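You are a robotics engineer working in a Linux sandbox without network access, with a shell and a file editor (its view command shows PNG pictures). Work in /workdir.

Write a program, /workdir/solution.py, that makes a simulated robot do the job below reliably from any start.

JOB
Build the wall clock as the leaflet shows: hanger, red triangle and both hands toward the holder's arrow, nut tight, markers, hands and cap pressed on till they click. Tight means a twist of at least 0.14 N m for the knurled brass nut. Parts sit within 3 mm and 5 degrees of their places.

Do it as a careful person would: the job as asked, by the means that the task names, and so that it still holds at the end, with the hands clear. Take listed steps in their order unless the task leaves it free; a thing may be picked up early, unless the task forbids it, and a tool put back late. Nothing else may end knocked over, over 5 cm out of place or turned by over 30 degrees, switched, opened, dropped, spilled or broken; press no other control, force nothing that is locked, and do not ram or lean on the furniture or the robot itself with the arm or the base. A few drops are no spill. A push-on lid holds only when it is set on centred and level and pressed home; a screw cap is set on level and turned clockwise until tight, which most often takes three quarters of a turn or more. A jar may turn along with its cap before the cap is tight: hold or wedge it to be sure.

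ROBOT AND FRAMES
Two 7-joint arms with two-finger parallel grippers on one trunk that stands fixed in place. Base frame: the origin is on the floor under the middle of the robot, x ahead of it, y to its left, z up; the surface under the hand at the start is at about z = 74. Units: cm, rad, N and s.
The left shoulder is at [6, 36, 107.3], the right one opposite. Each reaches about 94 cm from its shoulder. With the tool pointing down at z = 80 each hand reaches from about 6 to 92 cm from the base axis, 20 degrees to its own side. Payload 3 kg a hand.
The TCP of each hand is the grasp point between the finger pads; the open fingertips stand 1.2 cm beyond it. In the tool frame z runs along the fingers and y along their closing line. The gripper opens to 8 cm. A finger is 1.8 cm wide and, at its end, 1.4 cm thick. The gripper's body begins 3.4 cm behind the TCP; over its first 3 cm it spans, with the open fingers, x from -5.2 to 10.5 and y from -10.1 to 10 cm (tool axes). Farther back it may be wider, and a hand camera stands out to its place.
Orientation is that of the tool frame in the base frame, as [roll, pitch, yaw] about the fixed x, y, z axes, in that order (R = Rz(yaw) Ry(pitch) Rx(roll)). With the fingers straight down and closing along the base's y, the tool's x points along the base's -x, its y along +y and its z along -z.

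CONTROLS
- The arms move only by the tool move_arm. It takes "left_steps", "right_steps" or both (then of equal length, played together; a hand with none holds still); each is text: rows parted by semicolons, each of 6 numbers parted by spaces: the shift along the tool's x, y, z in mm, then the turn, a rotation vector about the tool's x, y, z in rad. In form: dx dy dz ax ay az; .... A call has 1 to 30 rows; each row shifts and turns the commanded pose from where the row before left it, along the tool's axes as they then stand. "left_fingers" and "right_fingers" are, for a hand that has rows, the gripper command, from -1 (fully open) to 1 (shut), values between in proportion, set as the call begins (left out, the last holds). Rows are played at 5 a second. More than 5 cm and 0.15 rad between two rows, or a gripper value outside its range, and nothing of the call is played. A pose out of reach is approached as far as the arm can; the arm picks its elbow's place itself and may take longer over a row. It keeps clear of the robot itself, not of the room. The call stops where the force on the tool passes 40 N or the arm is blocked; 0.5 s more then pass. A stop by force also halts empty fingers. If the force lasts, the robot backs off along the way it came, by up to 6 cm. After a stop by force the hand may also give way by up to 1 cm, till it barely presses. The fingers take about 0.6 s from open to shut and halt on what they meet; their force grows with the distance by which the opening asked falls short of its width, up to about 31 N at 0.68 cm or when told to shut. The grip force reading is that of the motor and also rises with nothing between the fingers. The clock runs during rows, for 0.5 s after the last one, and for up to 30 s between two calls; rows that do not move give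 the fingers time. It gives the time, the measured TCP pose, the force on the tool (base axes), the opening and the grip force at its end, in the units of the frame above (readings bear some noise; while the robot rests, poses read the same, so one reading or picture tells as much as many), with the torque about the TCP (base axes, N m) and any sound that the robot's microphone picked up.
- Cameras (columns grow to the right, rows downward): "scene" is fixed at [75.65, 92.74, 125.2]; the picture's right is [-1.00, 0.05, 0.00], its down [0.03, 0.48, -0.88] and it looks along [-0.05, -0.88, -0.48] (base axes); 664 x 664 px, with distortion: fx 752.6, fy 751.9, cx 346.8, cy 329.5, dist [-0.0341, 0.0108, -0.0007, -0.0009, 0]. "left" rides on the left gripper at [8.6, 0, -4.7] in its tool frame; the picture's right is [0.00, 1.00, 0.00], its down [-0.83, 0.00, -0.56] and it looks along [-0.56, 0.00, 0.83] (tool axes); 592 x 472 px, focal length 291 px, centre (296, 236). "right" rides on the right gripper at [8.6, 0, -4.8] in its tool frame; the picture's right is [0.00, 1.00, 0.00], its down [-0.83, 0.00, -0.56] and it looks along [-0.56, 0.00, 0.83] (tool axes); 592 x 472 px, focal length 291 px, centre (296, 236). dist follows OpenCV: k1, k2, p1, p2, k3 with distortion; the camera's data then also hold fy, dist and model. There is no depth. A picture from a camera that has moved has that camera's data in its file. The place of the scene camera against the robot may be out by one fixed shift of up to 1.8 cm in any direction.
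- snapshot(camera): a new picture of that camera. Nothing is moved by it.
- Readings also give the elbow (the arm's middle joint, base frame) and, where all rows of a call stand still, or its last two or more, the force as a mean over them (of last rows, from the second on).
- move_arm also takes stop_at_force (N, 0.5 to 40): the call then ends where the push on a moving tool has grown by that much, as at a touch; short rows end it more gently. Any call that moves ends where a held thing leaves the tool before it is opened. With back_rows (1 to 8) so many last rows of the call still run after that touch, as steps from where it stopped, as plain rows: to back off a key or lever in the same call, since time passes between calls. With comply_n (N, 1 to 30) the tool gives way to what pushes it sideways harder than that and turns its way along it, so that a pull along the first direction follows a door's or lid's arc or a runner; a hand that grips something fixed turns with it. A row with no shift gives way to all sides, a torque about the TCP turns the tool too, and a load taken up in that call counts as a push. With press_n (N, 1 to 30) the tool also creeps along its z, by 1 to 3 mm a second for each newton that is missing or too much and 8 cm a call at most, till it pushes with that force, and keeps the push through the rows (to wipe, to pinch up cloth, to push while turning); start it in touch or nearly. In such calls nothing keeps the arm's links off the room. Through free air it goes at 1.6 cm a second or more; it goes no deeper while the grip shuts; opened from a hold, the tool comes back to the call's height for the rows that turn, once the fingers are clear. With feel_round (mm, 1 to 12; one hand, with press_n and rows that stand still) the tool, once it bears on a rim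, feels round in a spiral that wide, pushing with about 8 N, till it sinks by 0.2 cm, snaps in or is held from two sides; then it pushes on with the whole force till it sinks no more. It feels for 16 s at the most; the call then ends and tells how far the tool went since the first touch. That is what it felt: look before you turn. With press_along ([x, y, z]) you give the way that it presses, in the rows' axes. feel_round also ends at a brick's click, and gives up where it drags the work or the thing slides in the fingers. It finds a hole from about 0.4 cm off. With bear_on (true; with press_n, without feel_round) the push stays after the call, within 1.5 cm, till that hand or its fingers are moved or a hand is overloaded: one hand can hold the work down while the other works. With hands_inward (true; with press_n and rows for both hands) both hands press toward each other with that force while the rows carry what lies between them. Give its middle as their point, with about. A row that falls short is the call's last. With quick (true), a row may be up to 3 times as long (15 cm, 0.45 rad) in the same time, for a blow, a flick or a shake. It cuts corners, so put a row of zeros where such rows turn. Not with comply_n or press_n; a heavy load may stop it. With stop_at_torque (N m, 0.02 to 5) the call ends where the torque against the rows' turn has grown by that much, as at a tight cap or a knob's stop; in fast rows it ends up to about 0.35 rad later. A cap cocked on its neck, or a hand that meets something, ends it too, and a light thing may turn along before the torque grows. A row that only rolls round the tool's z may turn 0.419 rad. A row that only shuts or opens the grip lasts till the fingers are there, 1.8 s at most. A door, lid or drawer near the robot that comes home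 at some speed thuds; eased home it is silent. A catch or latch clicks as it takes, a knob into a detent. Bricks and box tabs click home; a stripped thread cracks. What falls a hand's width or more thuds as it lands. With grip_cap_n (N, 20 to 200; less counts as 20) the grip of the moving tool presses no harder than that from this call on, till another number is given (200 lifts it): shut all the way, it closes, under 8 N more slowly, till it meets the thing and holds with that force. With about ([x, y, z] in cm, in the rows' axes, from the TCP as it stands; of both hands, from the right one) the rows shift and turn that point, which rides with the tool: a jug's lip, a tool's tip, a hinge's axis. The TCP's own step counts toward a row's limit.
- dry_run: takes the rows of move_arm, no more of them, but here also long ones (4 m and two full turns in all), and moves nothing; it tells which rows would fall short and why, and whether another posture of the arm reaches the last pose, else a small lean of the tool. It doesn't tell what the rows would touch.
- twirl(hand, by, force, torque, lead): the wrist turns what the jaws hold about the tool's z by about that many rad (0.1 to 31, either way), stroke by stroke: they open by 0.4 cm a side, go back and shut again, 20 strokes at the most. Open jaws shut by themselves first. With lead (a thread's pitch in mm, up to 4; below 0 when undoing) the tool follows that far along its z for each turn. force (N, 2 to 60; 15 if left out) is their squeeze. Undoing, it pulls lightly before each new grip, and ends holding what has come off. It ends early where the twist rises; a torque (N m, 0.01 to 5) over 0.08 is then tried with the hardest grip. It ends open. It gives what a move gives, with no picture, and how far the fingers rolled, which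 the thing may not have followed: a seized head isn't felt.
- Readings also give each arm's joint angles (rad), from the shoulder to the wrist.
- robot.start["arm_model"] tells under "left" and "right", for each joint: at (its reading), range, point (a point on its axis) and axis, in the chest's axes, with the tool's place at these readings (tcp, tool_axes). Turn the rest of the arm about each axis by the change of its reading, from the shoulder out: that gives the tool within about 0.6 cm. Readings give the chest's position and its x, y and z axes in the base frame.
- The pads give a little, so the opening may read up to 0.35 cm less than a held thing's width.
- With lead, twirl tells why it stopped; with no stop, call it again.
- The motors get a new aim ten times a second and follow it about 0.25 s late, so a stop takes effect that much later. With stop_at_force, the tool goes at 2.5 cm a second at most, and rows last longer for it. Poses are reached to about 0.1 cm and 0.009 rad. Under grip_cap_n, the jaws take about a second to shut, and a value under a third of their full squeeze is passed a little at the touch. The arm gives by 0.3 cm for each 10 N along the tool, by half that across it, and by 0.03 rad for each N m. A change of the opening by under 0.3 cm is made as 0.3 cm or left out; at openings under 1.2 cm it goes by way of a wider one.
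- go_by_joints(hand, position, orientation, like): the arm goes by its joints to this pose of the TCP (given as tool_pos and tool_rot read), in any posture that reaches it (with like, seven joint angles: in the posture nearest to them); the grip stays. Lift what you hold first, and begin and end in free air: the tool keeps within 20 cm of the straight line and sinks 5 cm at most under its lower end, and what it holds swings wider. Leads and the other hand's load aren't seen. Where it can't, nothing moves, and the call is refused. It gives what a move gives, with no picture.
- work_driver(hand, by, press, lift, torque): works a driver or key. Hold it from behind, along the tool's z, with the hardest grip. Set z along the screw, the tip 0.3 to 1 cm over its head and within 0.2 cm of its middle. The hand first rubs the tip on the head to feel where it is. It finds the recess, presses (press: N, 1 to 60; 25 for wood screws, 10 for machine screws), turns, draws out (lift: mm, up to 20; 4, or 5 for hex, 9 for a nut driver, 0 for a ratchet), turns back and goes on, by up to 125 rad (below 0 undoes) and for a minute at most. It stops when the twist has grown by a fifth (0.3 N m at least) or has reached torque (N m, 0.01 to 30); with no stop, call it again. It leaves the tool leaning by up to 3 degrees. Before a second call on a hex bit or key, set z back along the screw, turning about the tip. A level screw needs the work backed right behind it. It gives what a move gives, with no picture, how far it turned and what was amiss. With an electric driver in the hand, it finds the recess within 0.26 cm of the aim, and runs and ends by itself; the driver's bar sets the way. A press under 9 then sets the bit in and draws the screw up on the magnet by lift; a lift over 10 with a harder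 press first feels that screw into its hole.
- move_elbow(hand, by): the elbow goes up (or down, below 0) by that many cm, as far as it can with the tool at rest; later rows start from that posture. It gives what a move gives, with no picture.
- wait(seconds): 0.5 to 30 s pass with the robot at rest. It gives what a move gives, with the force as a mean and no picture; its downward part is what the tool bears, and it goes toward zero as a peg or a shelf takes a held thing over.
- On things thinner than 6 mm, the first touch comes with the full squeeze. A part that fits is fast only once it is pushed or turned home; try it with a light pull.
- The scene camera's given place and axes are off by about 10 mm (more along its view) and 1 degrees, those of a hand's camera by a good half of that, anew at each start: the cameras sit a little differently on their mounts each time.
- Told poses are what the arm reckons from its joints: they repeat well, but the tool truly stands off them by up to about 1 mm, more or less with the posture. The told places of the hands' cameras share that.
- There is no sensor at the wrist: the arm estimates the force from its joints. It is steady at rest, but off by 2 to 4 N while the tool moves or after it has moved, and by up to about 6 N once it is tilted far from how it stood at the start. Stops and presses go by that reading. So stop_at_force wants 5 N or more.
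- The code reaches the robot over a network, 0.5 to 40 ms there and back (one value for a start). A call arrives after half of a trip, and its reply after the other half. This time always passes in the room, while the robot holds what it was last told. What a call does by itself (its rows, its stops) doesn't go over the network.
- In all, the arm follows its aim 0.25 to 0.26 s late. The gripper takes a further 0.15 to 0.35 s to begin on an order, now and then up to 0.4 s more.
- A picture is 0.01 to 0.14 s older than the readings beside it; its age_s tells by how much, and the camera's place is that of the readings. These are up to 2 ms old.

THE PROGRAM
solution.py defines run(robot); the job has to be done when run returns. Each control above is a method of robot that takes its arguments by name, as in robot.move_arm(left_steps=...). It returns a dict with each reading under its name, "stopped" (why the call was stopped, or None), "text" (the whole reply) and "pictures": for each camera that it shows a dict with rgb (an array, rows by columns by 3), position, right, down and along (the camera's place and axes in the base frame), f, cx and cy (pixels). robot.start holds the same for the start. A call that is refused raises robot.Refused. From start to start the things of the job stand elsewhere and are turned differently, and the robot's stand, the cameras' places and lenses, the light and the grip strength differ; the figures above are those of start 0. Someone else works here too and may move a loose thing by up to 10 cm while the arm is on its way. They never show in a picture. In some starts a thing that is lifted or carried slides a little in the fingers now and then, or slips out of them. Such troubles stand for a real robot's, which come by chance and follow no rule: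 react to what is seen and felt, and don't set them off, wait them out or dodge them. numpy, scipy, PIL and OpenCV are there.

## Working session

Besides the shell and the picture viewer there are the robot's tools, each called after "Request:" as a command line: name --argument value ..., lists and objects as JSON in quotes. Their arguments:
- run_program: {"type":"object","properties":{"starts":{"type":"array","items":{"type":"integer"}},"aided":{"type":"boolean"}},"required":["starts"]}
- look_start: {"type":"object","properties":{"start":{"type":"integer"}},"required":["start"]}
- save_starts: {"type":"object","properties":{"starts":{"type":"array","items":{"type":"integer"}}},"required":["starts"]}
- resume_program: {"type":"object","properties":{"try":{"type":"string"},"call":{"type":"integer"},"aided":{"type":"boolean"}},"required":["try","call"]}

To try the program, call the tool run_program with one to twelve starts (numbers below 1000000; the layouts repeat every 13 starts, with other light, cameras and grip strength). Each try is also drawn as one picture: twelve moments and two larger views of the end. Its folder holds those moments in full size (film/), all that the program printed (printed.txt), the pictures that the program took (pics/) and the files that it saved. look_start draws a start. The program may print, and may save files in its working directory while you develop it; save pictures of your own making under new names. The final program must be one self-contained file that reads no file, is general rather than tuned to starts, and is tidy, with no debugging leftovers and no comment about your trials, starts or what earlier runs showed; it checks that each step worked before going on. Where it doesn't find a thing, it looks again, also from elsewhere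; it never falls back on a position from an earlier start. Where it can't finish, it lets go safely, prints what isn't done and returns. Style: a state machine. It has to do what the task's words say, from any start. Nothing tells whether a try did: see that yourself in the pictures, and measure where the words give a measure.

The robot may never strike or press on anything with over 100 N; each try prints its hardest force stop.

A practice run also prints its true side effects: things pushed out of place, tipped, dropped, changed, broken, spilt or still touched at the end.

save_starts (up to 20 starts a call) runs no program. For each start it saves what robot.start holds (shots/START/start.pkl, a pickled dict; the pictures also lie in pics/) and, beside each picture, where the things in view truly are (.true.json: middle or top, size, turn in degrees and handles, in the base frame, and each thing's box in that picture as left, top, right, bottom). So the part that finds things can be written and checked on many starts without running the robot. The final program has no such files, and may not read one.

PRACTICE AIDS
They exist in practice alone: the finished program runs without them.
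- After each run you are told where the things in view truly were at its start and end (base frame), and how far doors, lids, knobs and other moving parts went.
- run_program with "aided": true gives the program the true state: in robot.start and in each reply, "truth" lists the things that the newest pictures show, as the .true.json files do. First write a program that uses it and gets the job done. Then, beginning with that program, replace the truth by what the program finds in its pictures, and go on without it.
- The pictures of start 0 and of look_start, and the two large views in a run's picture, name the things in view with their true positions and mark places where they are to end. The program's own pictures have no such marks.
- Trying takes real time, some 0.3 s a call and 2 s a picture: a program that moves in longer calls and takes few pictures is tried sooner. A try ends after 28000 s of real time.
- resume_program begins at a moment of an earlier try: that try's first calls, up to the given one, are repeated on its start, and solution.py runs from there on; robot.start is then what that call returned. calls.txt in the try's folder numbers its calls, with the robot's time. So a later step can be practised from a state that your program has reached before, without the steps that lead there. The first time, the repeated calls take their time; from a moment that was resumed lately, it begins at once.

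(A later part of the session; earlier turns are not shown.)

```bash
cd /workdir && cat src/p6*.py
```

```text
# ----------------------------------------------------------------------------------- the arms

FULL_GRIP, SOFT_GRIP = 200, 20
FULL_STRETCH = 70.7
STILL = np.zeros(6)


class Trouble(Exception):
    """A step did not go as meant; a fresh look may mend it."""


def tip_depth(lean):
    """How far the lowest point of the fingertips lies under the TCP."""
    return 0.5 * abs(np.sin(lean)) + 0.8 * np.cos(lean) + 0.4


def hand_balls(hand, opening):
    """Balls (x, y, z, radius) that cover a hand with a margin; the first eight are its fingertips."""
    finger = [(x, y, 0.8, 0.44) for x in (-0.5, 0.5) for y in (0.4, 1.0)]
    finger += [(x, 0.7, z, 0.7) for x in (-0.25, 0.25) for z in (0, -1)] + [(0, 1.5, -2.3, 1.25)]
    balls = [(x, side * (y + opening / 2), z, radius) for x, y, z, radius in finger for side in (1, -1)]
    balls += [(x, y, -4.45, 1.4) for x in (-1.6, 1.6) for y in np.arange(-9, 9.1, 1.5)]
    balls += [(-5.0, y, -4.7, 0.8) for y in np.arange(-4.2, 4.3, 1.05)]
    balls += [(x, y, z, 0.9) for x, z in ((9.5, -5.2), (7.8, -6.2), (10.9, -7.2)) for y in (-1.5, 0, 1.5)]
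    balls = np.array(balls)
    balls[:, :3] = balls[:, :3] @ hand_axes(*hand[3:]).T + hand[:3]
    return balls


def rows_between(start, end, count):
    """Rows for move_arm that lead a hand evenly from one pose to another."""
    rows, axes = [], hand_axes(*start[3:])
    for pose in np.linspace(start, end, count + 1)[1:]:
        after = hand_axes(*pose[3:])
        rows.append(np.r_[10 * (end - start)[:3] @ axes / count, Rotation.from_matrix(axes.T @ after).as_rotvec()])
        axes = after
    return rows


def as_text(rows):
    return "; ".join(" ".join(f"{x:.5f}" for x in row) for row in rows)


class Link:
    """The robot, its latest readings, and the sounds heard since they were last cleared."""

    def __init__(self, robot):
        self.robot, self.reply, self.sounds = robot, robot.start, ""

    def play(self, rows, **options):
        """Plays rows for some arms together; returns why they were stopped, if they were."""
        for k in range(0, max(map(len, rows.values())), 30):
            steps = {f"{arm.side}_steps": as_text(own[k:k + 30]) for arm, own in rows.items()}
            self.reply = self.robot.move_arm(**steps, **options)
            self.sounds += f" {self.reply.get('heard') or ''}"
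            if self.reply["stopped"]:
                return self.reply["stopped"]
        return None

    def follow(self, paths, step=4.5, swing=0.13, rest=1, **options):
        """Leads some arms together from where they are through lists of poses."""
        rows = {arm: [] for arm in paths}
        now = {arm: arm.pose for arm in paths}
        for poses in zip(*paths.values()):
            ways = np.array([pose - now[arm] for arm, pose in zip(paths, poses)])
            count = int(max(np.linalg.norm(ways[:, :3], axis=1).max() / step,
                            np.linalg.norm(ways[:, 3:], axis=1).max() / swing)) + 1
            for arm, pose in zip(paths, poses):
                rows[arm] += rows_between(now[arm], pose, count)
                now[arm] = pose
        return self.play({arm: own + [STILL] * rest for arm, own in rows.items()}, **options)

    def clicked(self):
        return "snap" in self.sounds or "click" in self.sounds


class Arm:
    """One arm with its camera."""

    def __init__(self, link, side):
        self.link, self.side = link, side
        self.sign = 1 if side == "left" else -1
        self.shift = -74.0 * UP           # from its readings to the frame that both arms share
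        self.shoulder = np.array([6.0, 36.0 * self.sign, 107.3]) + self.shift
        self.other = None
        self.white, self.mount = None, np.zeros(6)
        self.first_joints = self.reading("joint angles")
        self.cramped = False

    def reading(self, name):
        return np.array(self.link.reply[f"{self.side}_{name}"], float)

    @property
    def pose(self):
        place = self.reading("tool_pos") + self.shift
        azimuth, lean, roll = attitude(Rotation.from_euler("xyz", self.reading("tool_rot")).as_matrix())
        wound = self.outward(place) + self.sign * (np.pi + self.reading("joint angles")[6])
        return np.r_[place, wound + wrap(azimuth - wound), lean, roll]

    @property
    def opening(self):
        return float(self.reading("opening"))

    @property
    def squeezes(self):
        return self.reading("grasp_force") > 1.2

    @property
    def load(self):
        """The upward force on the tool."""
        return self.reading("wrist_force")[2]

    # reach

    def outward(self, place):
        return bearing(place[:3] - self.shoulder)

    def wound(self, pose):
        """The same pose, with its azimuth counted within the wrist's range."""
        middle = self.outward(pose) + self.sign * 2.36
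        return np.r_[pose[:3], middle + wrap(pose[3] - middle), pose[4:]]

    def stretch(self, pose):
        """How far the wrist joint lies from the shoulder."""
        along = hand_axes(*pose[3:])[:, 2]
        back = self.shoulder - (pose[:3] - 20.7 * along)
        return np.hypot(np.sqrt(back @ back - (back @ along) ** 2) - 8.8, back @ along)

    def reaches(self, pose):
        forearm = (0.9 * heading(self.outward(pose)) - 0.42 * UP) @ hand_axes(*pose[3:])
        turn = pose[3] - self.outward(pose)
        wrist = turn + wrap(bearing(forearm) - turn) - self.sign * 2.36
        return abs(wrist) <= 2.8 and self.stretch(pose) <= FULL_STRETCH

    def drawn_in(self, pose):
        """A pose, moved toward the shoulder by as much as it is out of reach."""
        return moved(pose, -1.1 * max(0, self.stretch(pose) - FULL_STRETCH) * heading(self.outward(pose)))

    def route(self, start, goal, step, swing=0.12):
        """Poses from a start to a goal, all within reach."""
        count = int(max(np.linalg.norm((goal - start)[:3]) / step, np.linalg.norm((goal - start)[3:]) / swing)) + 1
        return np.array([start, *map(self.drawn_in, np.linspace(start, goal, count + 1)[1:-1]), goal])

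    def could_go(self, *poses):
        """Asks the robot whether the arm can go on through some poses."""
        rows, now = [], self.pose
        for pose in poses:
            way = self.route(now, pose, 15, 0.6)
            rows += [rows_between(start, end, 1)[0] for start, end in zip(way, way[1:])]
            now = pose
        reply = self.alone().link.robot.dry_run(**{f"{self.side}_steps": as_text(rows[:30])})
        return f"{self.side} hand would fall short" not in reply

    # motions

    def fingers(self, opening):
        return {} if opening is None else {f"{self.side}_fingers": 1 - min(opening, 8.0) / 4}

    def go(self, *poses, opening=None, **options):
        """Moves through free air."""
        stopped = self.link.follow({self: poses}, **self.fingers(opening), **options)
        if stopped:
            raise Trouble(f"the {self.side} arm was stopped: {stopped}")
        if np.linalg.norm((self.pose - poses[-1])[:3]) > 1.5:
            self.cramped = True
            raise Trouble(f"the {self.side} arm fell short")

    def travel(self, goal, above=10.5, **options):
        """Moves up till the whole hand is above a height, across, and down."""
        way = self.route(self.pose, goal, 4.0)
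        for pose in way:
            balls = hand_balls(pose, 0)
            pose[2] += max(0, above - (balls[:, 2] - balls[:, 3]).min())
        self.go(*way, goal, rest=2, **options)

    def rise(self, by):
        self.go(moved(self.pose, up=by), step=1.5)

    def approach(self, goal, step=0.4):
        """Moves gently to where nothing should be in the way."""
        self.go(goal, step=step, stop_at_force=12)

    def sink(self, depth, force=6):
        """Moves straight down; returns whether something was in the way."""
        return bool(self.link.follow({self: [moved(self.pose, up=-depth)]}, step=0.12, stop_at_force=force))

    def nudge(self, down):
        """Shifts the commanded pose down, whatever the hand bears on."""
        now = self.pose
        return self.link.play({self: rows_between(now, moved(now, up=-down), 1) + [STILL] * 2})

    def press(self, idle, limit):
        """Bears down harder and harder till something clicks."""
        for down in [0.4] + [0.16] * 10:
            if self.link.clicked() or self.load - idle > limit or self.nudge(down):
                break
        return self.link.clicked()

    def ease(self, idle):
        """Backs off till the hand hardly presses."""
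        for _ in range(4):
            if self.load - idle > 4:
                self.nudge(-0.035 * (self.load - idle))

    def feel(self, width, force):
        """Feels round, in a spiral of that width, for the hole under what is held."""
        down = -UP @ hand_axes(*self.pose[3:])
        self.link.play({self: [STILL] * 3}, press_n=force, feel_round=10 * width, press_along=down.tolist())

    def twist(self, angle, step, **options):
        """Rolls the hand round its fingers; clockwise from above where they point down."""
        count = int(abs(angle) / step + 0.999)
        if abs(angle) > 0.02:
            self.link.play({self: [np.r_[np.zeros(5), angle / count]] * count + [STILL] * 2}, **options)

    def grip(self, force=FULL_GRIP, opening=0.0):
        self.link.play({self: [STILL] * 8}, grip_cap_n=force, **self.fingers(opening))

    def open(self, opening):
        self.link.play({self: [STILL] * 4}, **self.fingers(opening))

    def withdraw(self):
        """Lets go and backs out along the fingers."""
        if self.squeezes and self.opening > 0.3:
            self.open(self.opening + 1.2)
        now = self.pose
        if now[2] < 12:
            back = moved(now, -3.5 * hand_axes(*now[3:])[:, 2])
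            self.go(back, moved(back, up=4), step=1.5)

    def unbend(self):
        """Takes up its first posture again, after it fell short."""
        if self.cramped:
            self.cramped = False
            self.rise(max(0, 16 - self.pose[2]))
            self.link.reply = self.link.robot.go_by_joints(
                hand=self.side, position=[55, 34 * self.sign, 102], orientation=[np.pi, 0, np.pi],
                like=self.first_joints.tolist())

    def park(self):
        now, place = self.pose, np.array([50.0, 50.0 * self.sign, 28.0])
        if gap(now, place) > 2:
            pose = hand_pose(place, now[3])
            self.travel(pose if self.reaches(pose) else hand_pose(place, self.outward(place)), above=20)

    def alone(self):
        """Has the other arm make room."""
        self.other.park()
        return self

    # seeing

    def viewpoint(self, target, distance, azimuth, lean=0.6, roll=0.0, aside=0.0):
        """The pose that shows a target from a distance; with a lean of 0.6 it looks straight down."""
        sight = rotation(0, aside, 0) @ CAMERA_AXES[:, 2]
        return self.drawn_in(hand_pose(target, azimuth, lean, CAMERA + distance * sight, roll))

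    def look(self):
        picture = self.link.robot.snapshot(camera=self.side)["pictures"][self.side]
        if self.white is None:
            self.white = table_colour(picture["rgb"])
        return View(picture, self.shift, self.pose, self.opening, self.white, self.mount)


class Hold:
    """A part in a hand: its place and axes in the tool frame."""

    def __init__(self, arm, part, width, hand, pose):
        self.arm, self.part, self.width = arm, part, width
        self.update(hand, pose)
        self.place[1] = 0.0

    def update(self, hand, pose):
        axes = hand_axes(*hand[3:])
        self.place, self.axes = (pose[:3] - hand[:3]) @ axes, axes.T @ thing_axes(pose)

    def pose_at(self, hand):
        axes = hand_axes(*hand[3:])
        return thing_pose(hand[:3] + axes @ self.place, axes @ self.axes)

    @property
    def pose(self):
        return self.pose_at(self.arm.pose)

    @property
    def firm(self):
        return self.arm.squeezes and -0.5 < self.arm.opening - self.width < 0.2

    @property
    def lean(self):
        """The hand's lean at which the part is upright."""
        return np.arctan2(self.axes[0, 2], -self.axes[2, 2])

    def hand_for(self, seat, azimuth):
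        """The hand's pose that sets the part on a seat; a part with a blade decides the azimuth."""
        if self.part.blade:
            azimuth = seat[5] - bearing(hand_axes(0, self.lean) @ self.axes[:, 0])
        return self.arm.wound(hand_pose(seat, azimuth, self.lean, self.place))

    def check(self):
        if not self.firm:
            raise Trouble(f"the {self.part.name} is not in the fingers")

    def look(self, view):
        """Measures the part in the fingers, where it may have slid."""
        self.check()
        pose, support = measure([view], self.part, self.pose)
        if support < 0.35:
            raise Trouble(f"the {self.part.name} can't be made out in the fingers")
        self.update(view.hand, pose)

    def sag(self, by):
        """Notes that the part hangs lower than was thought; in the picture it stays where it is."""
        ray = self.place - CAMERA
        self.place = self.place + ray * by / (-UP @ hand_axes(*self.arm.pose[3:]) @ ray)

    def release(self):
        self.arm.open(self.width + 0.9)


class Cradle:
    """The open fingers of both hands as ramps under the dial's rim, their cameras facing its middle."""

    OPENINGS = {"left": 8.0, "right": 1.3}
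    LEAN = 0.55

    def __init__(self, arms, middle, line, lean=LEAN):
        self.arms = arms
        self.middle = middle[:3]          # of the face of a dial that lies as meant
        self.line = line                  # from the right hand to the left one
        self.lean = lean                  # of the right hand, which reaches farther when it leans more
        self.seesaw = 0.0                 # how much higher the left hand stands

    def pose(self, arm, slack=0.0, up=0.0):
        away = np.sqrt(DIAL_RADIUS ** 2 - (self.OPENINGS[arm.side] / 2) ** 2) - 0.1 + slack
        touch = self.middle + (up - DIAL_THICK) * UP + arm.sign * (away * heading(self.line) + self.seesaw * UP)
        azimuth, lean = (self.line + np.pi, self.LEAN) if arm.side == "left" else (self.line, self.lean)
        return hand_pose(touch, azimuth, lean, (0.88, 0, -0.4))

    def poses(self, slack=0.0, up=0.0):
        return [self.pose(arm, slack, up) for arm in self.arms]

    def move(self, *stations, step=0.3, **options):
        """Leads both hands through pairs of poses."""
        paths = dict(zip(self.arms, zip(*stations)))
        stopped = self.arms[0].link.follow(paths, step=step, swing=0.06 * max(step, 1), rest=2, **options)
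        if stopped:
            raise Trouble(f"the hands were stopped: {stopped}")

    def settle(self, *offsets):
        """Goes gently through some (slack, up) offsets."""
        self.move(*(self.poses(*offset) for offset in offsets), stop_at_force=14)

    def sweep(self, middle, line, lean, step=1.2, **options):
        """Carries the dial to another place, turning the hands' line."""
        start, end, stations = np.r_[self.middle, self.line, self.lean], np.r_[middle, line, lean], []
        for state in np.linspace(start, end, int(np.linalg.norm((end - start) * [1, 1, 1, 10, 15])) + 2)[1:]:
            self.middle, self.line, self.lean = state[:3], state[3], state[4]
            stations.append(self.poses())
        self.move(*stations, step=step, **options)

    def set_down(self, height):
        self.middle, self.seesaw = np.r_[self.middle[:2], height], 0.0
        self.settle((0, 0.1), (1.2, 0.1))

    def leave(self):
        self.move(self.poses(1.2, 9), step=2)

    def look(self, expected):
        """The dial's pose, as the mean of what both cameras show."""
        return np.mean([sight_dial(arm, expected) for arm in self.arms], 0)


def sight_dial(arm, expected):
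    view, shape = arm.look(), dial_shape(bare=True)
    pose, support = fit([view], shape, snap(view, shape, expected, 1.2), (0.5, 0.5, 0.5, 0.08, 0.08, 0.08), (14, 9) + ROUGH)
    if support < 0.45 or tilt_of(pose) > 0.15:
        raise Trouble("the dial does not lie level where it should")
    return pose
```

```bash
cd /workdir && cat src/p7*.py
```

```text
# ------------------------------------------------------------------------ what is on the table

def prism(pose, size, top, bottom=0.0, rounding=0.0):
    """An upright solid: x, y, yaw, half length, half width, corner radius, bottom and top."""
    return [pose[0], pose[1], pose[5], size[0] / 2, size[1] / 2, rounding, pose[2] + bottom, pose[2] + top]


def pillar(place, radius, top, bottom=0.0):
    return prism(level(place), (2 * radius, 2 * radius), top, bottom, radius)


def part_solids(part, pose):
    solids = [pillar(pose, part.radius, SHAFT_TIP if part.body else part.height)]
    if part.blade:
        solids.append(prism(level(on(pose, (part.blade / 2, 0, 0)), pose[5]), (part.blade, 1.0), 0.25))
    if part.body:
        solids.append(prism(pose, (2 * part.body, 2 * part.body), MOVEMENT_TOP))
    return solids


class Room:
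    """Solids that stand on the table."""

    def __init__(self, solids):
        self.solids = np.array([prism(np.zeros(6), (999, 999), 0, -9), *solids])
        self.bottoms, self.tops = self.solids[:, 6], self.solids[:, 7]

    def aside(self, points):
        """How far each point lies from each solid, as seen from above."""
        x, y, yaw, length, width, rounding = self.solids.T[:6]
        dx, dy = points[:, :1] - x, points[:, 1:2] - y
        along = np.abs(dx * np.cos(yaw) + dy * np.sin(yaw)) - length + rounding
        across = np.abs(dy * np.cos(yaw) - dx * np.sin(yaw)) - width + rounding
        return beyond(along, across) - rounding

    def clearance(self, balls):
        z = balls[:, 2:3]
        return (beyond(self.aside(balls), np.maximum(self.bottoms - z, z - self.tops)) - balls[:, 3:]).min()

    def headroom(self, balls, margin):
        """How far some balls must rise to pass over everything near them."""
        near = self.aside(balls) < balls[:, 3:] + margin
        return (np.where(near, self.tops, 0).max(1) + margin + balls[:, 3] - balls[:, 2]).max()

    def floors(self, place, reach):
        """The heights of the broad surfaces within reach of a place."""
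        aside = self.aside(np.array([place]))[0]
        buried = max(self.tops[(aside < -reach) & (self.bottoms < 1)])
        broad = (aside < reach) & (self.solids[:, 3:5].min(1) > 2) & (self.tops >= buried)
        return np.unique(self.tops[broad].round(1))

    def bodies(self, floor):
        """The corners of the solids that rise above a floor."""
        ring = circle(1.0)[:, :2]
        for x, y, yaw, length, width, rounding, bottom, top in self.solids[self.tops > floor + 0.2]:
            outline = np.sign(ring.round(6)) * [length - rounding, width - rounding] + (rounding + 0.1) * ring
            yield np.vstack([on(level((x, y, z), yaw), np.c_[outline, 0 * ring[:, 0]]) for z in (max(bottom, floor), top)])


def beyond(a, b):
    """The signed distance from a corner, given those from its two sides."""
    return np.hypot(np.maximum(a, 0), np.maximum(b, 0)) + np.minimum(np.maximum(a, b), 0)


class Bench:
    """The poses of the things as they were last seen."""

    def __init__(self):
        self.holder = self.stand = self.dial = None
        self.movement = None              # once it is in its pocket
        self.dial_on = False
        self.trays = {}
        self.stock = {}                   # by kind, the parts that wait to be picked
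        self.fitted = []                  # (part, hole) of what is on the dial

    @property
    def filled(self):
        return [hole for _, hole in self.fitted if hole is not None]

    def seat(self, part, hole=None):
        """Where a part is to end."""
        if self.dial_on:
            place = on(self.dial, np.zeros(3) if hole is None else HOLES[hole]) + (part.seat - DIAL_SEAT) * UP
            return level(place, self.holder[5] + wrap(self.dial[5] - self.holder[5]) / 2)
        foot = on(self.holder, POCKET) if self.movement is None else self.movement[:3]
        return level(foot + (part.seat - POCKET_FLOOR) * UP, self.holder[5])

    def dial_turn(self):
        """The turn that the dial still needs.  The nut will take up the pocket's play clockwise."""
        return wrap(self.holder[5] - 0.6 * POCKET_PLAY - self.dial[5])

    def room(self, without=None):
        pocket = level(on(self.holder, POCKET), self.holder[5])
        solids = [prism(self.holder, HOLDER_SIZE, 0, -HOLDER_TOP), prism(self.holder, CLAMPS, 0, -HOLDER_TOP),
                  prism(pocket, (POCKET_WIDTH,) * 2, POCKET_WALL - POCKET_FLOOR),
                  *(pillar(place, 0.65, POST_TOP - POCKET_FLOOR) for place in on(self.holder, POSTS))]
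        if self.dial is not None:
            solids += [pillar(self.dial, DIAL_RADIUS, 0, -DIAL_THICK), pillar(self.stand, STAND_RADIUS, -DIAL_THICK, -DIAL_STAND)]
        for tray, pose in self.trays.items():
            solids += [prism(pose, tray.size, 0, -tray.top)]
            solids += [prism(level(on(pose, bar), pose[5]), BAR, 0, -bar[2]) for bar in tray.bars]
        parts = [(part, pose) for part, poses in self.stock.items() for pose in poses if pose is not without]
        parts += [(part, self.seat(part, hole)) for part, hole in self.fitted]
        parts += [] if self.movement is None else [(MOVEMENT, self.movement)]
        return Room(solids + [solid for part, pose in parts for solid in part_solids(part, pose)])

    def sight(self, view):
        """Measures the topmost of holder, movement and dial, and returns whether it is seen in place."""
        if self.dial_on:
            name, shape, z, spread = "dial", dial_shape(self.filled), DIAL_SEAT, (0.3, 0.3, 0.1, 0.003, 0.003, 0.05)
        elif self.movement is not None:
            name, shape, z, spread = "movement", IN_POCKET, POCKET_FLOOR, (0.3, 0.3, 0.01, 0, 0, 0.05)
        else:
            name, shape, z, spread = "holder", HOLDER, HOLDER_TOP, (0.1, 0.1, 0.05, 0, 0, 0)
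        before = getattr(self, name)
        pose, support = fit([view], shape, level((*before[:2], z), before[5]), spread, ROUGH)
        if support > 0.45:
            setattr(self, name, pose)
        return support > 0.45

    def take_stock(self, view, tray):
        """Notes where a tray and its parts are, and returns whether it is seen."""
        found = find_stock(view, tray, view.middle(tray.top), 30)
        if found is not None:
            self.trays[tray] = found[0]
            self.stock.update(found[1])
        return found is not None

    def find_stray(self, views, part, place, radius, fine=False):
        """The likeliest pose of a part that lies loose near a place, and its score."""
        room, best = self.room(), (None, 0.0)
        rings = [on(self.dial, HOLES[k] + circle(1.25 if k in GOLD_HOLES else 0.7)) for k in range(12)]
        for floor in room.floors(place, radius):
            blind = [view.without([*room.bodies(floor), *rings]) for view in views]
            pose, score = scan(blind, part, resting_poses(part, np.r_[place[:2], floor], fine), radius)
            if score > best[1] and floor in room.floors(pose, part.extent):
                best = (pose, score)
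        return best

    def suspects(self, view, part, spot):
        """The places round a spot where a part seems to lie, the likeliest first."""
        found = [self.find_stray([view], part, spot + (x, y, 0), 3.3) for x, y in product((-9, -3, 3, 9), repeat=2)]
        places = [pose for pose, score in sorted(found, key=lambda suspect: -suspect[1]) if score > 0.22]
        return [place for k, place in enumerate(places) if all(gap(place, other) > 1.5 for other in places[:k])]


# ----------------------------------------------------------------------------------- planning

SPINS = np.arange(-12, 12) * np.pi / 12
PART_LEAN = 0.35                          # shows the held part and its seat well
SEAT_LEANS = (-0.25, 1.25)
TABLE_LEANS = np.linspace(-0.55, 0.84, 9)
SPARE_PLACES = [np.array([x, y, 0.0]) for x in range(60, 83, 3) for y in range(-42, 49, 3)]
SEATED_LINES = np.radians([62, 69])       # of the cradle at the holder: in reach, clear of its posts


@dataclass
class Grasp:
    hold: Hold
    pose: np.ndarray                      # the part's
    hand: np.ndarray
    way: np.ndarray                       # from there to where the hand comes from and leaves
    opening: float
    grazing: bool                         # the fingertips go down to the ground


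def pinches(part, pose):
    """Ways to take a part between the pads: cost, the hand's pose, and the width there."""
    if tilt_of(pose) > 0.25 and not part.blade:
        pose = np.r_[pose[:5], bearing(pose[3:5]) - np.pi / 2]
    axes, upright = thing_axes(pose), tilt_of(pose) < 0.25 or part.body
    waist = part.height / 2 + (part.height / 2 - 0.45 * min(part.bite, part.height)) * np.sign(axes[2, 2] + 0.5)
    for spin in SPINS if abs(axes[2, 2]) > 0.9 else np.arange(-36, 36) * np.pi / 36:
        for lean in PART_LEAN + np.arange(-45, 45) * 0.07:
            own = axes @ hand_axes(spin, lean)
            if own[2, 2] > -0.35 or abs(own[2, 1]) > 0.45 or part.blade and not upright and abs(np.sin(spin)) > 0.3:
                continue
            if upright and (abs(lean) < 0.65 or part.body):
                place = on(pose, (part.height - part.bite + tip_depth(lean)) * UP)
            else:
                place = on(pose, waist * UP) - 0.55 * own[:, 2]
            cost = abs(lean - PART_LEAN * (not part.body)) + 2 * abs(own[2, 1])
            cost += 0.1 * abs(abs(spin) - np.pi / 4) * (part.blade and part.clicks)
            yield cost, np.r_[place, attitude(own)], 2 * part.radius
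    if abs(axes[2, 2]) < 0.3:             # on its side it can also be taken end to end
        middle = on(pose, (part.height - part.pin) / 2 * UP)
        for azimuth in bearing(axes[:, 2]) + np.array([-1, 1]) * np.pi / 2:
            for lean in TABLE_LEANS:
                yield 4 + abs(lean), hand_pose(middle, azimuth, lean, (0, 0, 0.55)), part.height + part.pin


def grasps(room, arms, part, pose):
    """The pinches that an arm reaches and that touch nothing else, the best first."""
    found = []
    for cost, hand, width in pinches(part, pose):
        own = hand_axes(*hand[3:])
        for extra, slack, way in ((0, 1.3, 2 * UP), (0.2, 0.6, 2 * UP), (0.5, 0.6, -4 * own[:, 2])):
            balls = hand_balls(hand, width + slack)
            lift = max(0, 1e-3 - room.clearance(balls[:8]))
            passing = np.vstack([balls + np.r_[shift + lift * UP, 0] for shift in (0, way / 2, way, way + 3 * UP)])
            if lift < 0.45 and room.clearance(passing) >= 0:
                for arm in arms:
                    wound = arm.wound(moved(hand, up=lift))
                    if arm.reaches(wound) and arm.reaches(moved(wound, way, up=3)):
                        grasp = Grasp(Hold(arm, part, width, wound, pose), pose, wound, way, width + slack,
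                                      lift > 0.3 and part.height < 0.3)
                        twist = arm.sign * (wound[3] - arm.outward(wound)) - np.pi / 2 * bool(part.body)
                        found.append((cost + extra + lift + 0.03 * abs(twist) + 0.1 * arms.index(arm), grasp))
                break
    return [grasp for _, grasp in sorted(found, key=lambda choice: choice[0])]


def placements(room, hold, seats):
    """The holes, and poses of the hand, that would set a held part on."""
    arm, part = hold.arm, hold.part
    if SEAT_LEANS[0] < hold.lean < SEAT_LEANS[1] and abs(hold.axes[1, 2]) < 0.3:
        for turn, (hole, seat) in product(sorted(SPINS, key=abs)[:1 if part.blade else None], seats.items()):
            hand = hold.hand_for(moved(seat, up=part.sink[1]), arm.outward(seat) + turn)
            if arm.reaches(hand) and room.clearance(hand_balls(hand, hold.width + 0.9)) >= 0:
                yield hole, hand


def choose_grasp(room, arms, part, pose, seats, tried):
    """A grasp that leads to a seat or, failing that, one with which the part can be laid down better."""
    def failures(grasp):
        return sum(gap(hand, grasp.hand) < 1 and abs(wrap(hand[3] - grasp.hand[3])) < 0.6 for hand in tried)

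    choices = sorted(grasps(room, arms, part, pose), key=lambda grasp: failures(grasp) // 2)
    direct = ((grasp, hand) for grasp in choices for _, hand in islice(placements(room, grasp.hold, seats), 1))
    for grasp, hand in islice(direct, 12):
        if grasp.hold.arm.could_go(moved(grasp.hand, up=8), grasp.hand, moved(hand, up=4), hand):
            return grasp
    for grasp in choices[:24]:
        if grasp.hold.arm.could_go(moved(grasp.hand, up=8), grasp.hand):
            return grasp
    raise Trouble(f"the {part.name} can't be reached")


def resting_place(room, hold):
    """The hand's pose that lays a held part on free table, as upright as may be."""
    arm, now, options = hold.arm, hold.arm.pose, []
    free = [place for place in SPARE_PLACES if room.headroom(np.array([[*place, hold.part.extent + 4]]), 0) < hold.part.extent + 4.1]
    for lean, roll in product([*TABLE_LEANS, np.clip(hold.lean, *TABLE_LEANS[[0, -1]])], (0, -0.35, 0.35)):
        axes = hand_axes(0, lean, roll) @ hold.axes
        low = (hold.part.hull @ axes[2]).min()
        for place, turn in product(free, SPINS[::4]):
            cost = 3 * np.arccos(np.clip(axes[2, 2], -1, 1)) + abs(roll) + 0.1 * abs(turn)
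            cost += 0.01 * gap(place, now) + 0.05 * max(0, gap(place, arm.shoulder) - 66)
            options.append((cost, place - low * UP, now[3] + turn, lean, roll))
    for _, place, azimuth, lean, roll in sorted(options, key=lambda option: option[0]):
        hand = arm.wound(hand_pose(place, azimuth, lean, hold.place, roll))
        balls = hand_balls(hand, hold.width + 1.3)
        lift = max(0, 1e-3 - room.clearance(balls[:8]))
        if lift < 0.35 and room.clearance(balls + [0, 0, lift, 0]) >= 0 and arm.reaches(hand) \
                and arm.could_go(moved(hand, up=4), hand):
            return moved(hand, up=lift)
    raise Trouble(f"there is no place to lay the {hold.part.name} down")


def low_route(room, hold, goal):
    """A way that carries a held part low, so that it would not fall far."""
    way = hold.arm.route(hold.arm.pose, goal, 1.8)
    heights = []
    for hand in way:
        pose, extent = hold.pose_at(hand), hold.part.extent + 0.5
        low = on(pose, hold.part.hull)[:, 2].min()
        balls = np.vstack([hand_balls(hand, hold.width), [*pose[:2], low + extent, extent]])
        heights.append(hand[2] + max(room.headroom(balls, 1.0), 3.0 - low))
    way[:, 2] = maximum_filter1d(heights, 3)
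    way[-1, 2] = max(way[-1, 2], goal[2])
    return [*way, goal]


def dial_grasp(arms, dial, turn):
    """How far to push the dial toward the right hand first, and the cradle that takes it there."""
    toward = -heading(arms[1].outward(dial))
    for push in np.r_[0, np.arange(0.6, 5.5, 0.2)]:
        for lean in (Cradle.LEAN, 0.62, 0.7, 0.76, 0.82, 0.87):
            cradles = [Cradle(arms, dial[:3] + push * toward, line, lean) for line in np.arange(0.5, bearing(-toward) + 0.6, 0.02)]
            cradles = [cradle for cradle in cradles
                       if all(arm.stretch(cradle.pose(arm, up=up)) <= FULL_STRETCH for arm in arms for up in (0, 3))]
            if cradles:
                return push * toward, min(cradles, key=lambda cradle: abs(cradle.line + turn - SEATED_LINES.mean()))
    raise Trouble("the dial is out of reach")
```

```bash
cd /workdir && sed -n 1,300p src/p8*.py
```

```text
# -------------------------------------------------------------------------- the state machine

# Views of the holder for calibration: azimuth from the arm's own, distance, lean, roll, aside.
CALIBRATION_VIEWS = {
    "left": [(-0.3, 22, 0.35, 0.3, 0), (0, 24, 0.8, 0, -0.2), (0, 20, 0.4, 0, 0), (0, 28, 0.1, 0, 0),
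             (0.8, 22, 0.3, 0, 0), (1.6, 22, 0.5, 0, 0), (1.6, 25, 0.1, -0.2, 0), (2.4, 24, 0, 0.2, 0),
             (3.14, 22, -0.2, 0, 0), (3.14, 28, 0, 0, 0)],
    "right": [(0.3, 22, 0.45, -0.3, 0), (0, 24, 0.8, 0, -0.2), (0, 20, 0.4, 0, 0), (0, 28, 0.4, 0, 0),
              (-0.8, 22, 0.4, 0.2, 0), (-1.6, 25, 0.1, 0.3, 0), (-2.4, 26, -0.2, 0.2, 0),
              (-3.14, 25, -0.35, 0, 0), (-3.14, 28, -0.2, 0, 0)]}
OVERVIEWS = {"left": [(64, 34), (70, 46), (70, 22)], "right": [(66, -10), (68, -24), (62, 2)]}
RASTER = [np.array([x, y, 0.0]) for y in (4, -18, 26, -40, 48) for x in (62, 82)]
PECKS = [(0, 0), (0, 0), (0.06, 0), (-0.03, 0.05), (-0.03, -0.05), (-0.1, 0), (0.05, -0.09), (0.05, 0.09)]
NUT_STROKE, FREE_THREAD = 4.3, 28.0
PATIENCE = 9                              # troubles that one step may have


class State(Enum):
    """Each state is the method of Job with that name; it returns the state that follows."""
    CALIBRATE = "calibrate"
    SURVEY = "survey"
    FIND_PART = "find_part"
    PICK_PART = "pick_part"
    CARRY_PART = "carry_part"
    FIT_PART = "fit_part"
    CHECK_PART = "check_part"
    CHECK_MOVEMENT = "check_movement"
    LAY_DOWN = "lay_down"
    PRESS_MARKERS = "press_markers"
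    LIFT_DIAL = "lift_dial"
    SEAT_DIAL = "seat_dial"
    PUT_BACK_DIAL = "put_back_dial"
    CHECK_DIAL = "check_dial"
    TURN_DIAL = "turn_dial"
    RUN_DOWN_NUT = "run_down_nut"
    TIGHTEN_NUT = "tighten_nut"
    INSPECT = "inspect"
    RECOVER = "recover"
    NEXT_STEP = "next_step"
    DONE = "done"


@dataclass
class Step:
    """A step of the leaflet, the state that takes it up, and what is known while it lasts."""
    name: str
    state: State
    part: Part = None
    troubles: int = 0
    hints: tuple = ()                     # where its part was last seen, the latest first
    tried: tuple = ()                     # the hand's poses in the grasps so far
    askew: np.ndarray = None              # the part's pose where it sits badly on its seat
    holes: list = None                    # that the part may go to
    hole: int = None                      # that it is going to
    azimuth: float = 0.0                  # of the hand that sets it on
    clicked: bool = False


def leaflet():
    def put(part):
        return [Step(part.name, State.FIND_PART, part) for _ in part.holes]

    return [Step("finding the holder", State.CALIBRATE), Step("finding the parts", State.SURVEY),
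            *put(MOVEMENT), *put(SPACER), Step("dial", State.LIFT_DIAL),
            *put(WASHER), *put(NUT), Step("running the nut down", State.RUN_DOWN_NUT),
            Step("aligning the dial", State.CHECK_DIAL), Step("tightening the nut", State.TIGHTEN_NUT),
            *put(GOLD), Step("pressing the gold markers", State.PRESS_MARKERS),
            *put(WHITE), Step("pressing the white markers", State.PRESS_MARKERS),
            *put(HOUR), *put(MINUTE), *put(CAP), Step("last inspection", State.INSPECT)]


class Job:
    def __init__(self, robot):
        self.link = Link(robot)
        self.arms = self.left, self.right = Arm(self.link, "left"), Arm(self.link, "right")
        self.left.other, self.right.other = self.right, self.left
        self.bench = Bench()
        self.steps = leaflet()
        self.stale = True                 # the stock has to be looked at anew
        self.grasp = None                 # the latest that was planned
        self.hold = None                  # of the part in a hand
        self.cradle = self.first_cradle = None        # while the dial is carried, and as it was lifted
        self.unpressed = []               # (marker, hole) of those that have not clicked yet
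        self.nut_turned = 0.0

    @property
    def step(self):
        return self.steps[0]

    def run(self, state=State.CALIBRATE):
        troubles = (Trouble, self.link.robot.Refused)
        while state is not State.DONE:
            try:
                state = getattr(self, state.value)()
            except troubles as trouble:
                print(f"{self.step.name}: {trouble}")
                self.step.troubles += 1
                state = State.RECOVER if self.step.troubles <= PATIENCE + 3 else State.DONE
        for arm in self.arms:
            with suppress(*troubles):
                arm.withdraw()
                arm.park()
        print("not done: " + ", ".join(step.name for step in self.steps) if self.steps else "the clock is built")

    def next_step(self):
        self.steps.pop(0)
        return self.step.state if self.steps else State.DONE

    def again(self):
        return self.step.state if self.step.troubles <= PATIENCE else State.DONE

    def recover(self):
        """Gets the hands safe after trouble, and decides where to go on."""
        step, hold = self.step, self.hold
        self.stale = True
        if self.cradle is not None:
            return State.SEAT_DIAL if step.troubles % 3 and step.troubles <= PATIENCE else State.PUT_BACK_DIAL
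        if hold is not None and hold.firm:
            hold.arm.rise(1.5)
            hold.arm.unbend()
            return State.CARRY_PART if step.troubles % 3 and step.troubles <= PATIENCE else State.LAY_DOWN
        if hold is not None:
            step.hints, self.hold = (hold.pose, *step.hints[:1]), None
            if step.holes and step.troubles <= PATIENCE and gap(hold.pose, self.bench.seat(step.part, step.hole)) < 1.5:
                hold.arm.rise(4)
                return State.CHECK_MOVEMENT if step.part is MOVEMENT else State.CHECK_PART
        for arm in self.arms:
            arm.withdraw()
            arm.unbend()
        return self.again()

    # ------------------------------------------------------------------------------- looking

    def overviews(self, arm):
        """Views from high above the table, each from another place."""
        for x, y in OVERVIEWS[arm.side]:
            arm.alone().travel(arm.viewpoint((x, y, 0), 44, 0), opening=8)
            yield arm.look()

    def search(self, arm, finder, top):
        """Looks for a thing with a top of that height till finder(view, near, radius) sees it."""
        sightings = (finder(view, view.middle(top), 30) for view in self.overviews(arm))
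        return next((pose for pose in sightings if pose is not None), None)

    def close_views(self, arm, place, distance):
        """Two views of a place, from above and at a slant."""
        room, views = self.bench.room(), []
        for turn, lean in ((0, 0.6), (0.9 * arm.sign, 0.1)):
            pose = arm.viewpoint(place, distance, arm.outward(place) + turn, lean)
            arm.alone().travel(moved(pose, up=max(0, room.headroom(hand_balls(pose, 8), 2))), opening=8)
            views.append(arm.look())
        return views

    def calibrate(self):
        """Finds the holder with each arm, and from it how the arm's camera sits."""
        for arm in self.arms:
            holder = self.search(arm, find_holder, HOLDER_TOP)
            if holder is None:
                raise Trouble("the holder is not in sight")
            mount, holder[2], views = np.r_[0, 0, holder[2] - HOLDER_TOP, 0, 0, 0], HOLDER_TOP, []
            for k, (azimuth, distance, *slant) in enumerate(CALIBRATION_VIEWS[arm.side]):
                arm.go(arm.viewpoint(holder, distance, arm.outward(holder) + azimuth, *slant),
                       opening=(8, 5.5, 3, 1.5)[k % 4], rest=4)
                views.append(arm.look())
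            mount, holder, support = calibrate(views, holder, mount + arm.mount)
            if support < 0.7:
                raise Trouble(f"the {arm.side} camera could not be calibrated")
            if arm is self.left:
                self.bench.holder = level((*holder[:2], HOLDER_TOP), holder[5])
            arm.mount, arm.shift = mount, arm.shift + (self.bench.holder - holder)[:3]
        return State.NEXT_STEP

    def survey(self):
        for tray in (BOARD, BLOCK):
            if tray not in self.bench.trays:
                self.survey_trays(tray)
        return State.NEXT_STEP

    def survey_dial(self):
        dial, bench = self.search(self.left, find_dial, DIAL_STAND), self.bench
        if dial is None:
            raise Trouble("the dial is not in sight on its stand")
        bench.stand = dial if bench.dial is None else moved(bench.stand, (dial - bench.dial)[:3])
        bench.dial = dial

    def survey_movement(self):
        self.survey_dial()
        self.bench.stock[MOVEMENT] = []
        pose = self.search(self.left, find_movement, 0)
        pose = None if pose is None else self.examine(self.left, MOVEMENT, pose)
        self.bench.stock[MOVEMENT] = [] if pose is None else [pose]

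    def survey_trays(self, wanted):
        for view in self.overviews(self.right):
            if wanted in [tray for tray in (BOARD, BLOCK) if self.bench.take_stock(view, tray)]:
                return
        raise Trouble(f"the {wanted.name} is not in sight")

    def search_stray(self, part):
        """Looks for a part that is not in its place: first where it was last seen, then all over."""
        trays = [pose for tray, pose in self.bench.trays.items() if tray is part.tray]
        for spot in (*self.step.hints, *self.step.hints[:1], *trays, *RASTER):
            spot = np.r_[spot[:2], 0]
            arm = min(self.arms, key=lambda arm: gap(arm.shoulder, spot))
            arm.alone().travel(arm.viewpoint(spot - 3 * heading(arm.outward(spot)), 26, arm.outward(spot)), opening=8)
            for suspect in self.bench.suspects(arm.look(), part, spot)[:3]:
                pose = self.examine(arm, part, suspect)
                if pose is not None:
                    return pose
        self.step.troubles += 3
        raise Trouble(f"the {part.name} is nowhere in sight")

    def examine(self, arm, part, place):
        """The pose of a loose part near a place, if a close look shows one."""
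        views = self.close_views(arm, place, 14 + 2 * part.extent)
        pose, score = self.bench.find_stray(views, part, place, 1.5, fine=True)
        if score > 0.25 and part is MOVEMENT:
            pose = face_hanger(views, pose)
        if score <= 0.25 or pose is None:
            return None
        pose, support = measure(views, part, pose)
        return pose if support > 0.6 else None

    # ---------------------------------------------------------------- the parts that are pinched

    def seats(self):
        return {hole: self.bench.seat(self.step.part, hole) for hole in self.step.holes}

    def find_part(self):
        step, part, bench = self.step, self.step.part, self.bench
        pose, step.askew = step.askew, None
        step.holes = [hole for hole in part.holes if hole not in bench.filled]
        if pose is None and (self.stale or part not in bench.stock):
            if part is MOVEMENT:
                self.survey_movement()
            else:
                self.survey_trays(part.tray)
            self.stale = False
        if pose is None and len(bench.stock[part]) >= len(step.holes):
            pose, step.holes = bench.stock[part][0], step.holes[:1]
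        elif pose is None:
            pose = self.search_stray(part)
        step.hole, step.clicked = step.holes[0], False
        step.hints = (pose, *step.hints[:1])
        arms = self.arms if part is MOVEMENT else self.arms[::-1]
        self.grasp = choose_grasp(bench.room(without=pose), arms, part, pose, self.seats(), step.tried)
        step.tried += (self.grasp.hand,)
        return State.PICK_PART

    def pick_part(self):
        grasp, part, arm = self.grasp, self.step.part, self.grasp.hold.arm
        arm.alone().travel(moved(grasp.hand, grasp.way, up=3), opening=grasp.opening)
        views, spread = [arm.look()], (0.2, 0.2, 0.03, 0, 0, 0.1 * bool(part.blade))
        pose, support = fit(views, part.shape, grasp.pose, spread)
        if support < 0.7:
            pose, score = scan(views, part, [grasp.pose], 1.0)
            if score < 0.2 or gap(pose, grasp.pose) > 0.7:
                raise Trouble(f"the {part.name} is no longer where it was")
        arm.go(moved(grasp.hand, grasp.way + (pose - grasp.pose)[:3]), step=1.5, rest=2)
        views.append(arm.look())
        pose, support = fit(views, part.shape, pose, spread)
        if support < 0.35:
            raise Trouble(f"the {part.name} is no longer where it was")
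        hand = moved(grasp.hand, (pose - grasp.pose)[:3])
        if grasp.grazing:
            arm.approach(moved(hand, up=0.3))
            arm.sink(0.7, 5)
        else:
            arm.approach(hand)
        arm.grip(opening=grasp.hold.width - 0.38 if part is SPACER else 0)      # rubber has to stay round
        self.hold = Hold(arm, part, grasp.hold.width, arm.pose, pose)
        self.bench.stock[part] = [other for other in self.bench.stock[part] if other is not grasp.pose]
        self.hold.check()
        arm.go(moved(arm.pose, grasp.way), step=1)
        self.hold.check()
        return State.CARRY_PART

    def aim(self, height, aside=(0, 0)):
        """The hand's pose that holds the part at a height above its seat."""
        seat = self.bench.seat(self.step.part, self.step.hole)
        return self.hold.hand_for(moved(seat, (*aside, height)), self.step.azimuth)

    def take_aim(self, height, aside=(0, 0)):
        """Measures the held part and its seat in one picture, and lines them up."""
        hold, lean = self.hold, self.hold.lean
        view = hold.arm.look()
        hold.look(view)
        self.bench.sight(view)
        if abs(hold.lean - lean) > 0.2:
            raise Trouble(f"the {hold.part.name} has turned in the fingers")
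        hold.arm.go(self.aim(height, aside), step=0.8, rest=2)

    def above_seat(self):
        self.hold.check()
        return self.hold.pose[2] - self.bench.seat(self.step.part, self.step.hole)[2]

    def carry_part(self):
        step, hold, room = self.step, self.hold, self.bench.room()
        for hole, hand in islice(placements(room, hold, self.seats()), 6):
            if hold.arm.could_go(moved(hand, up=4), hand):
```

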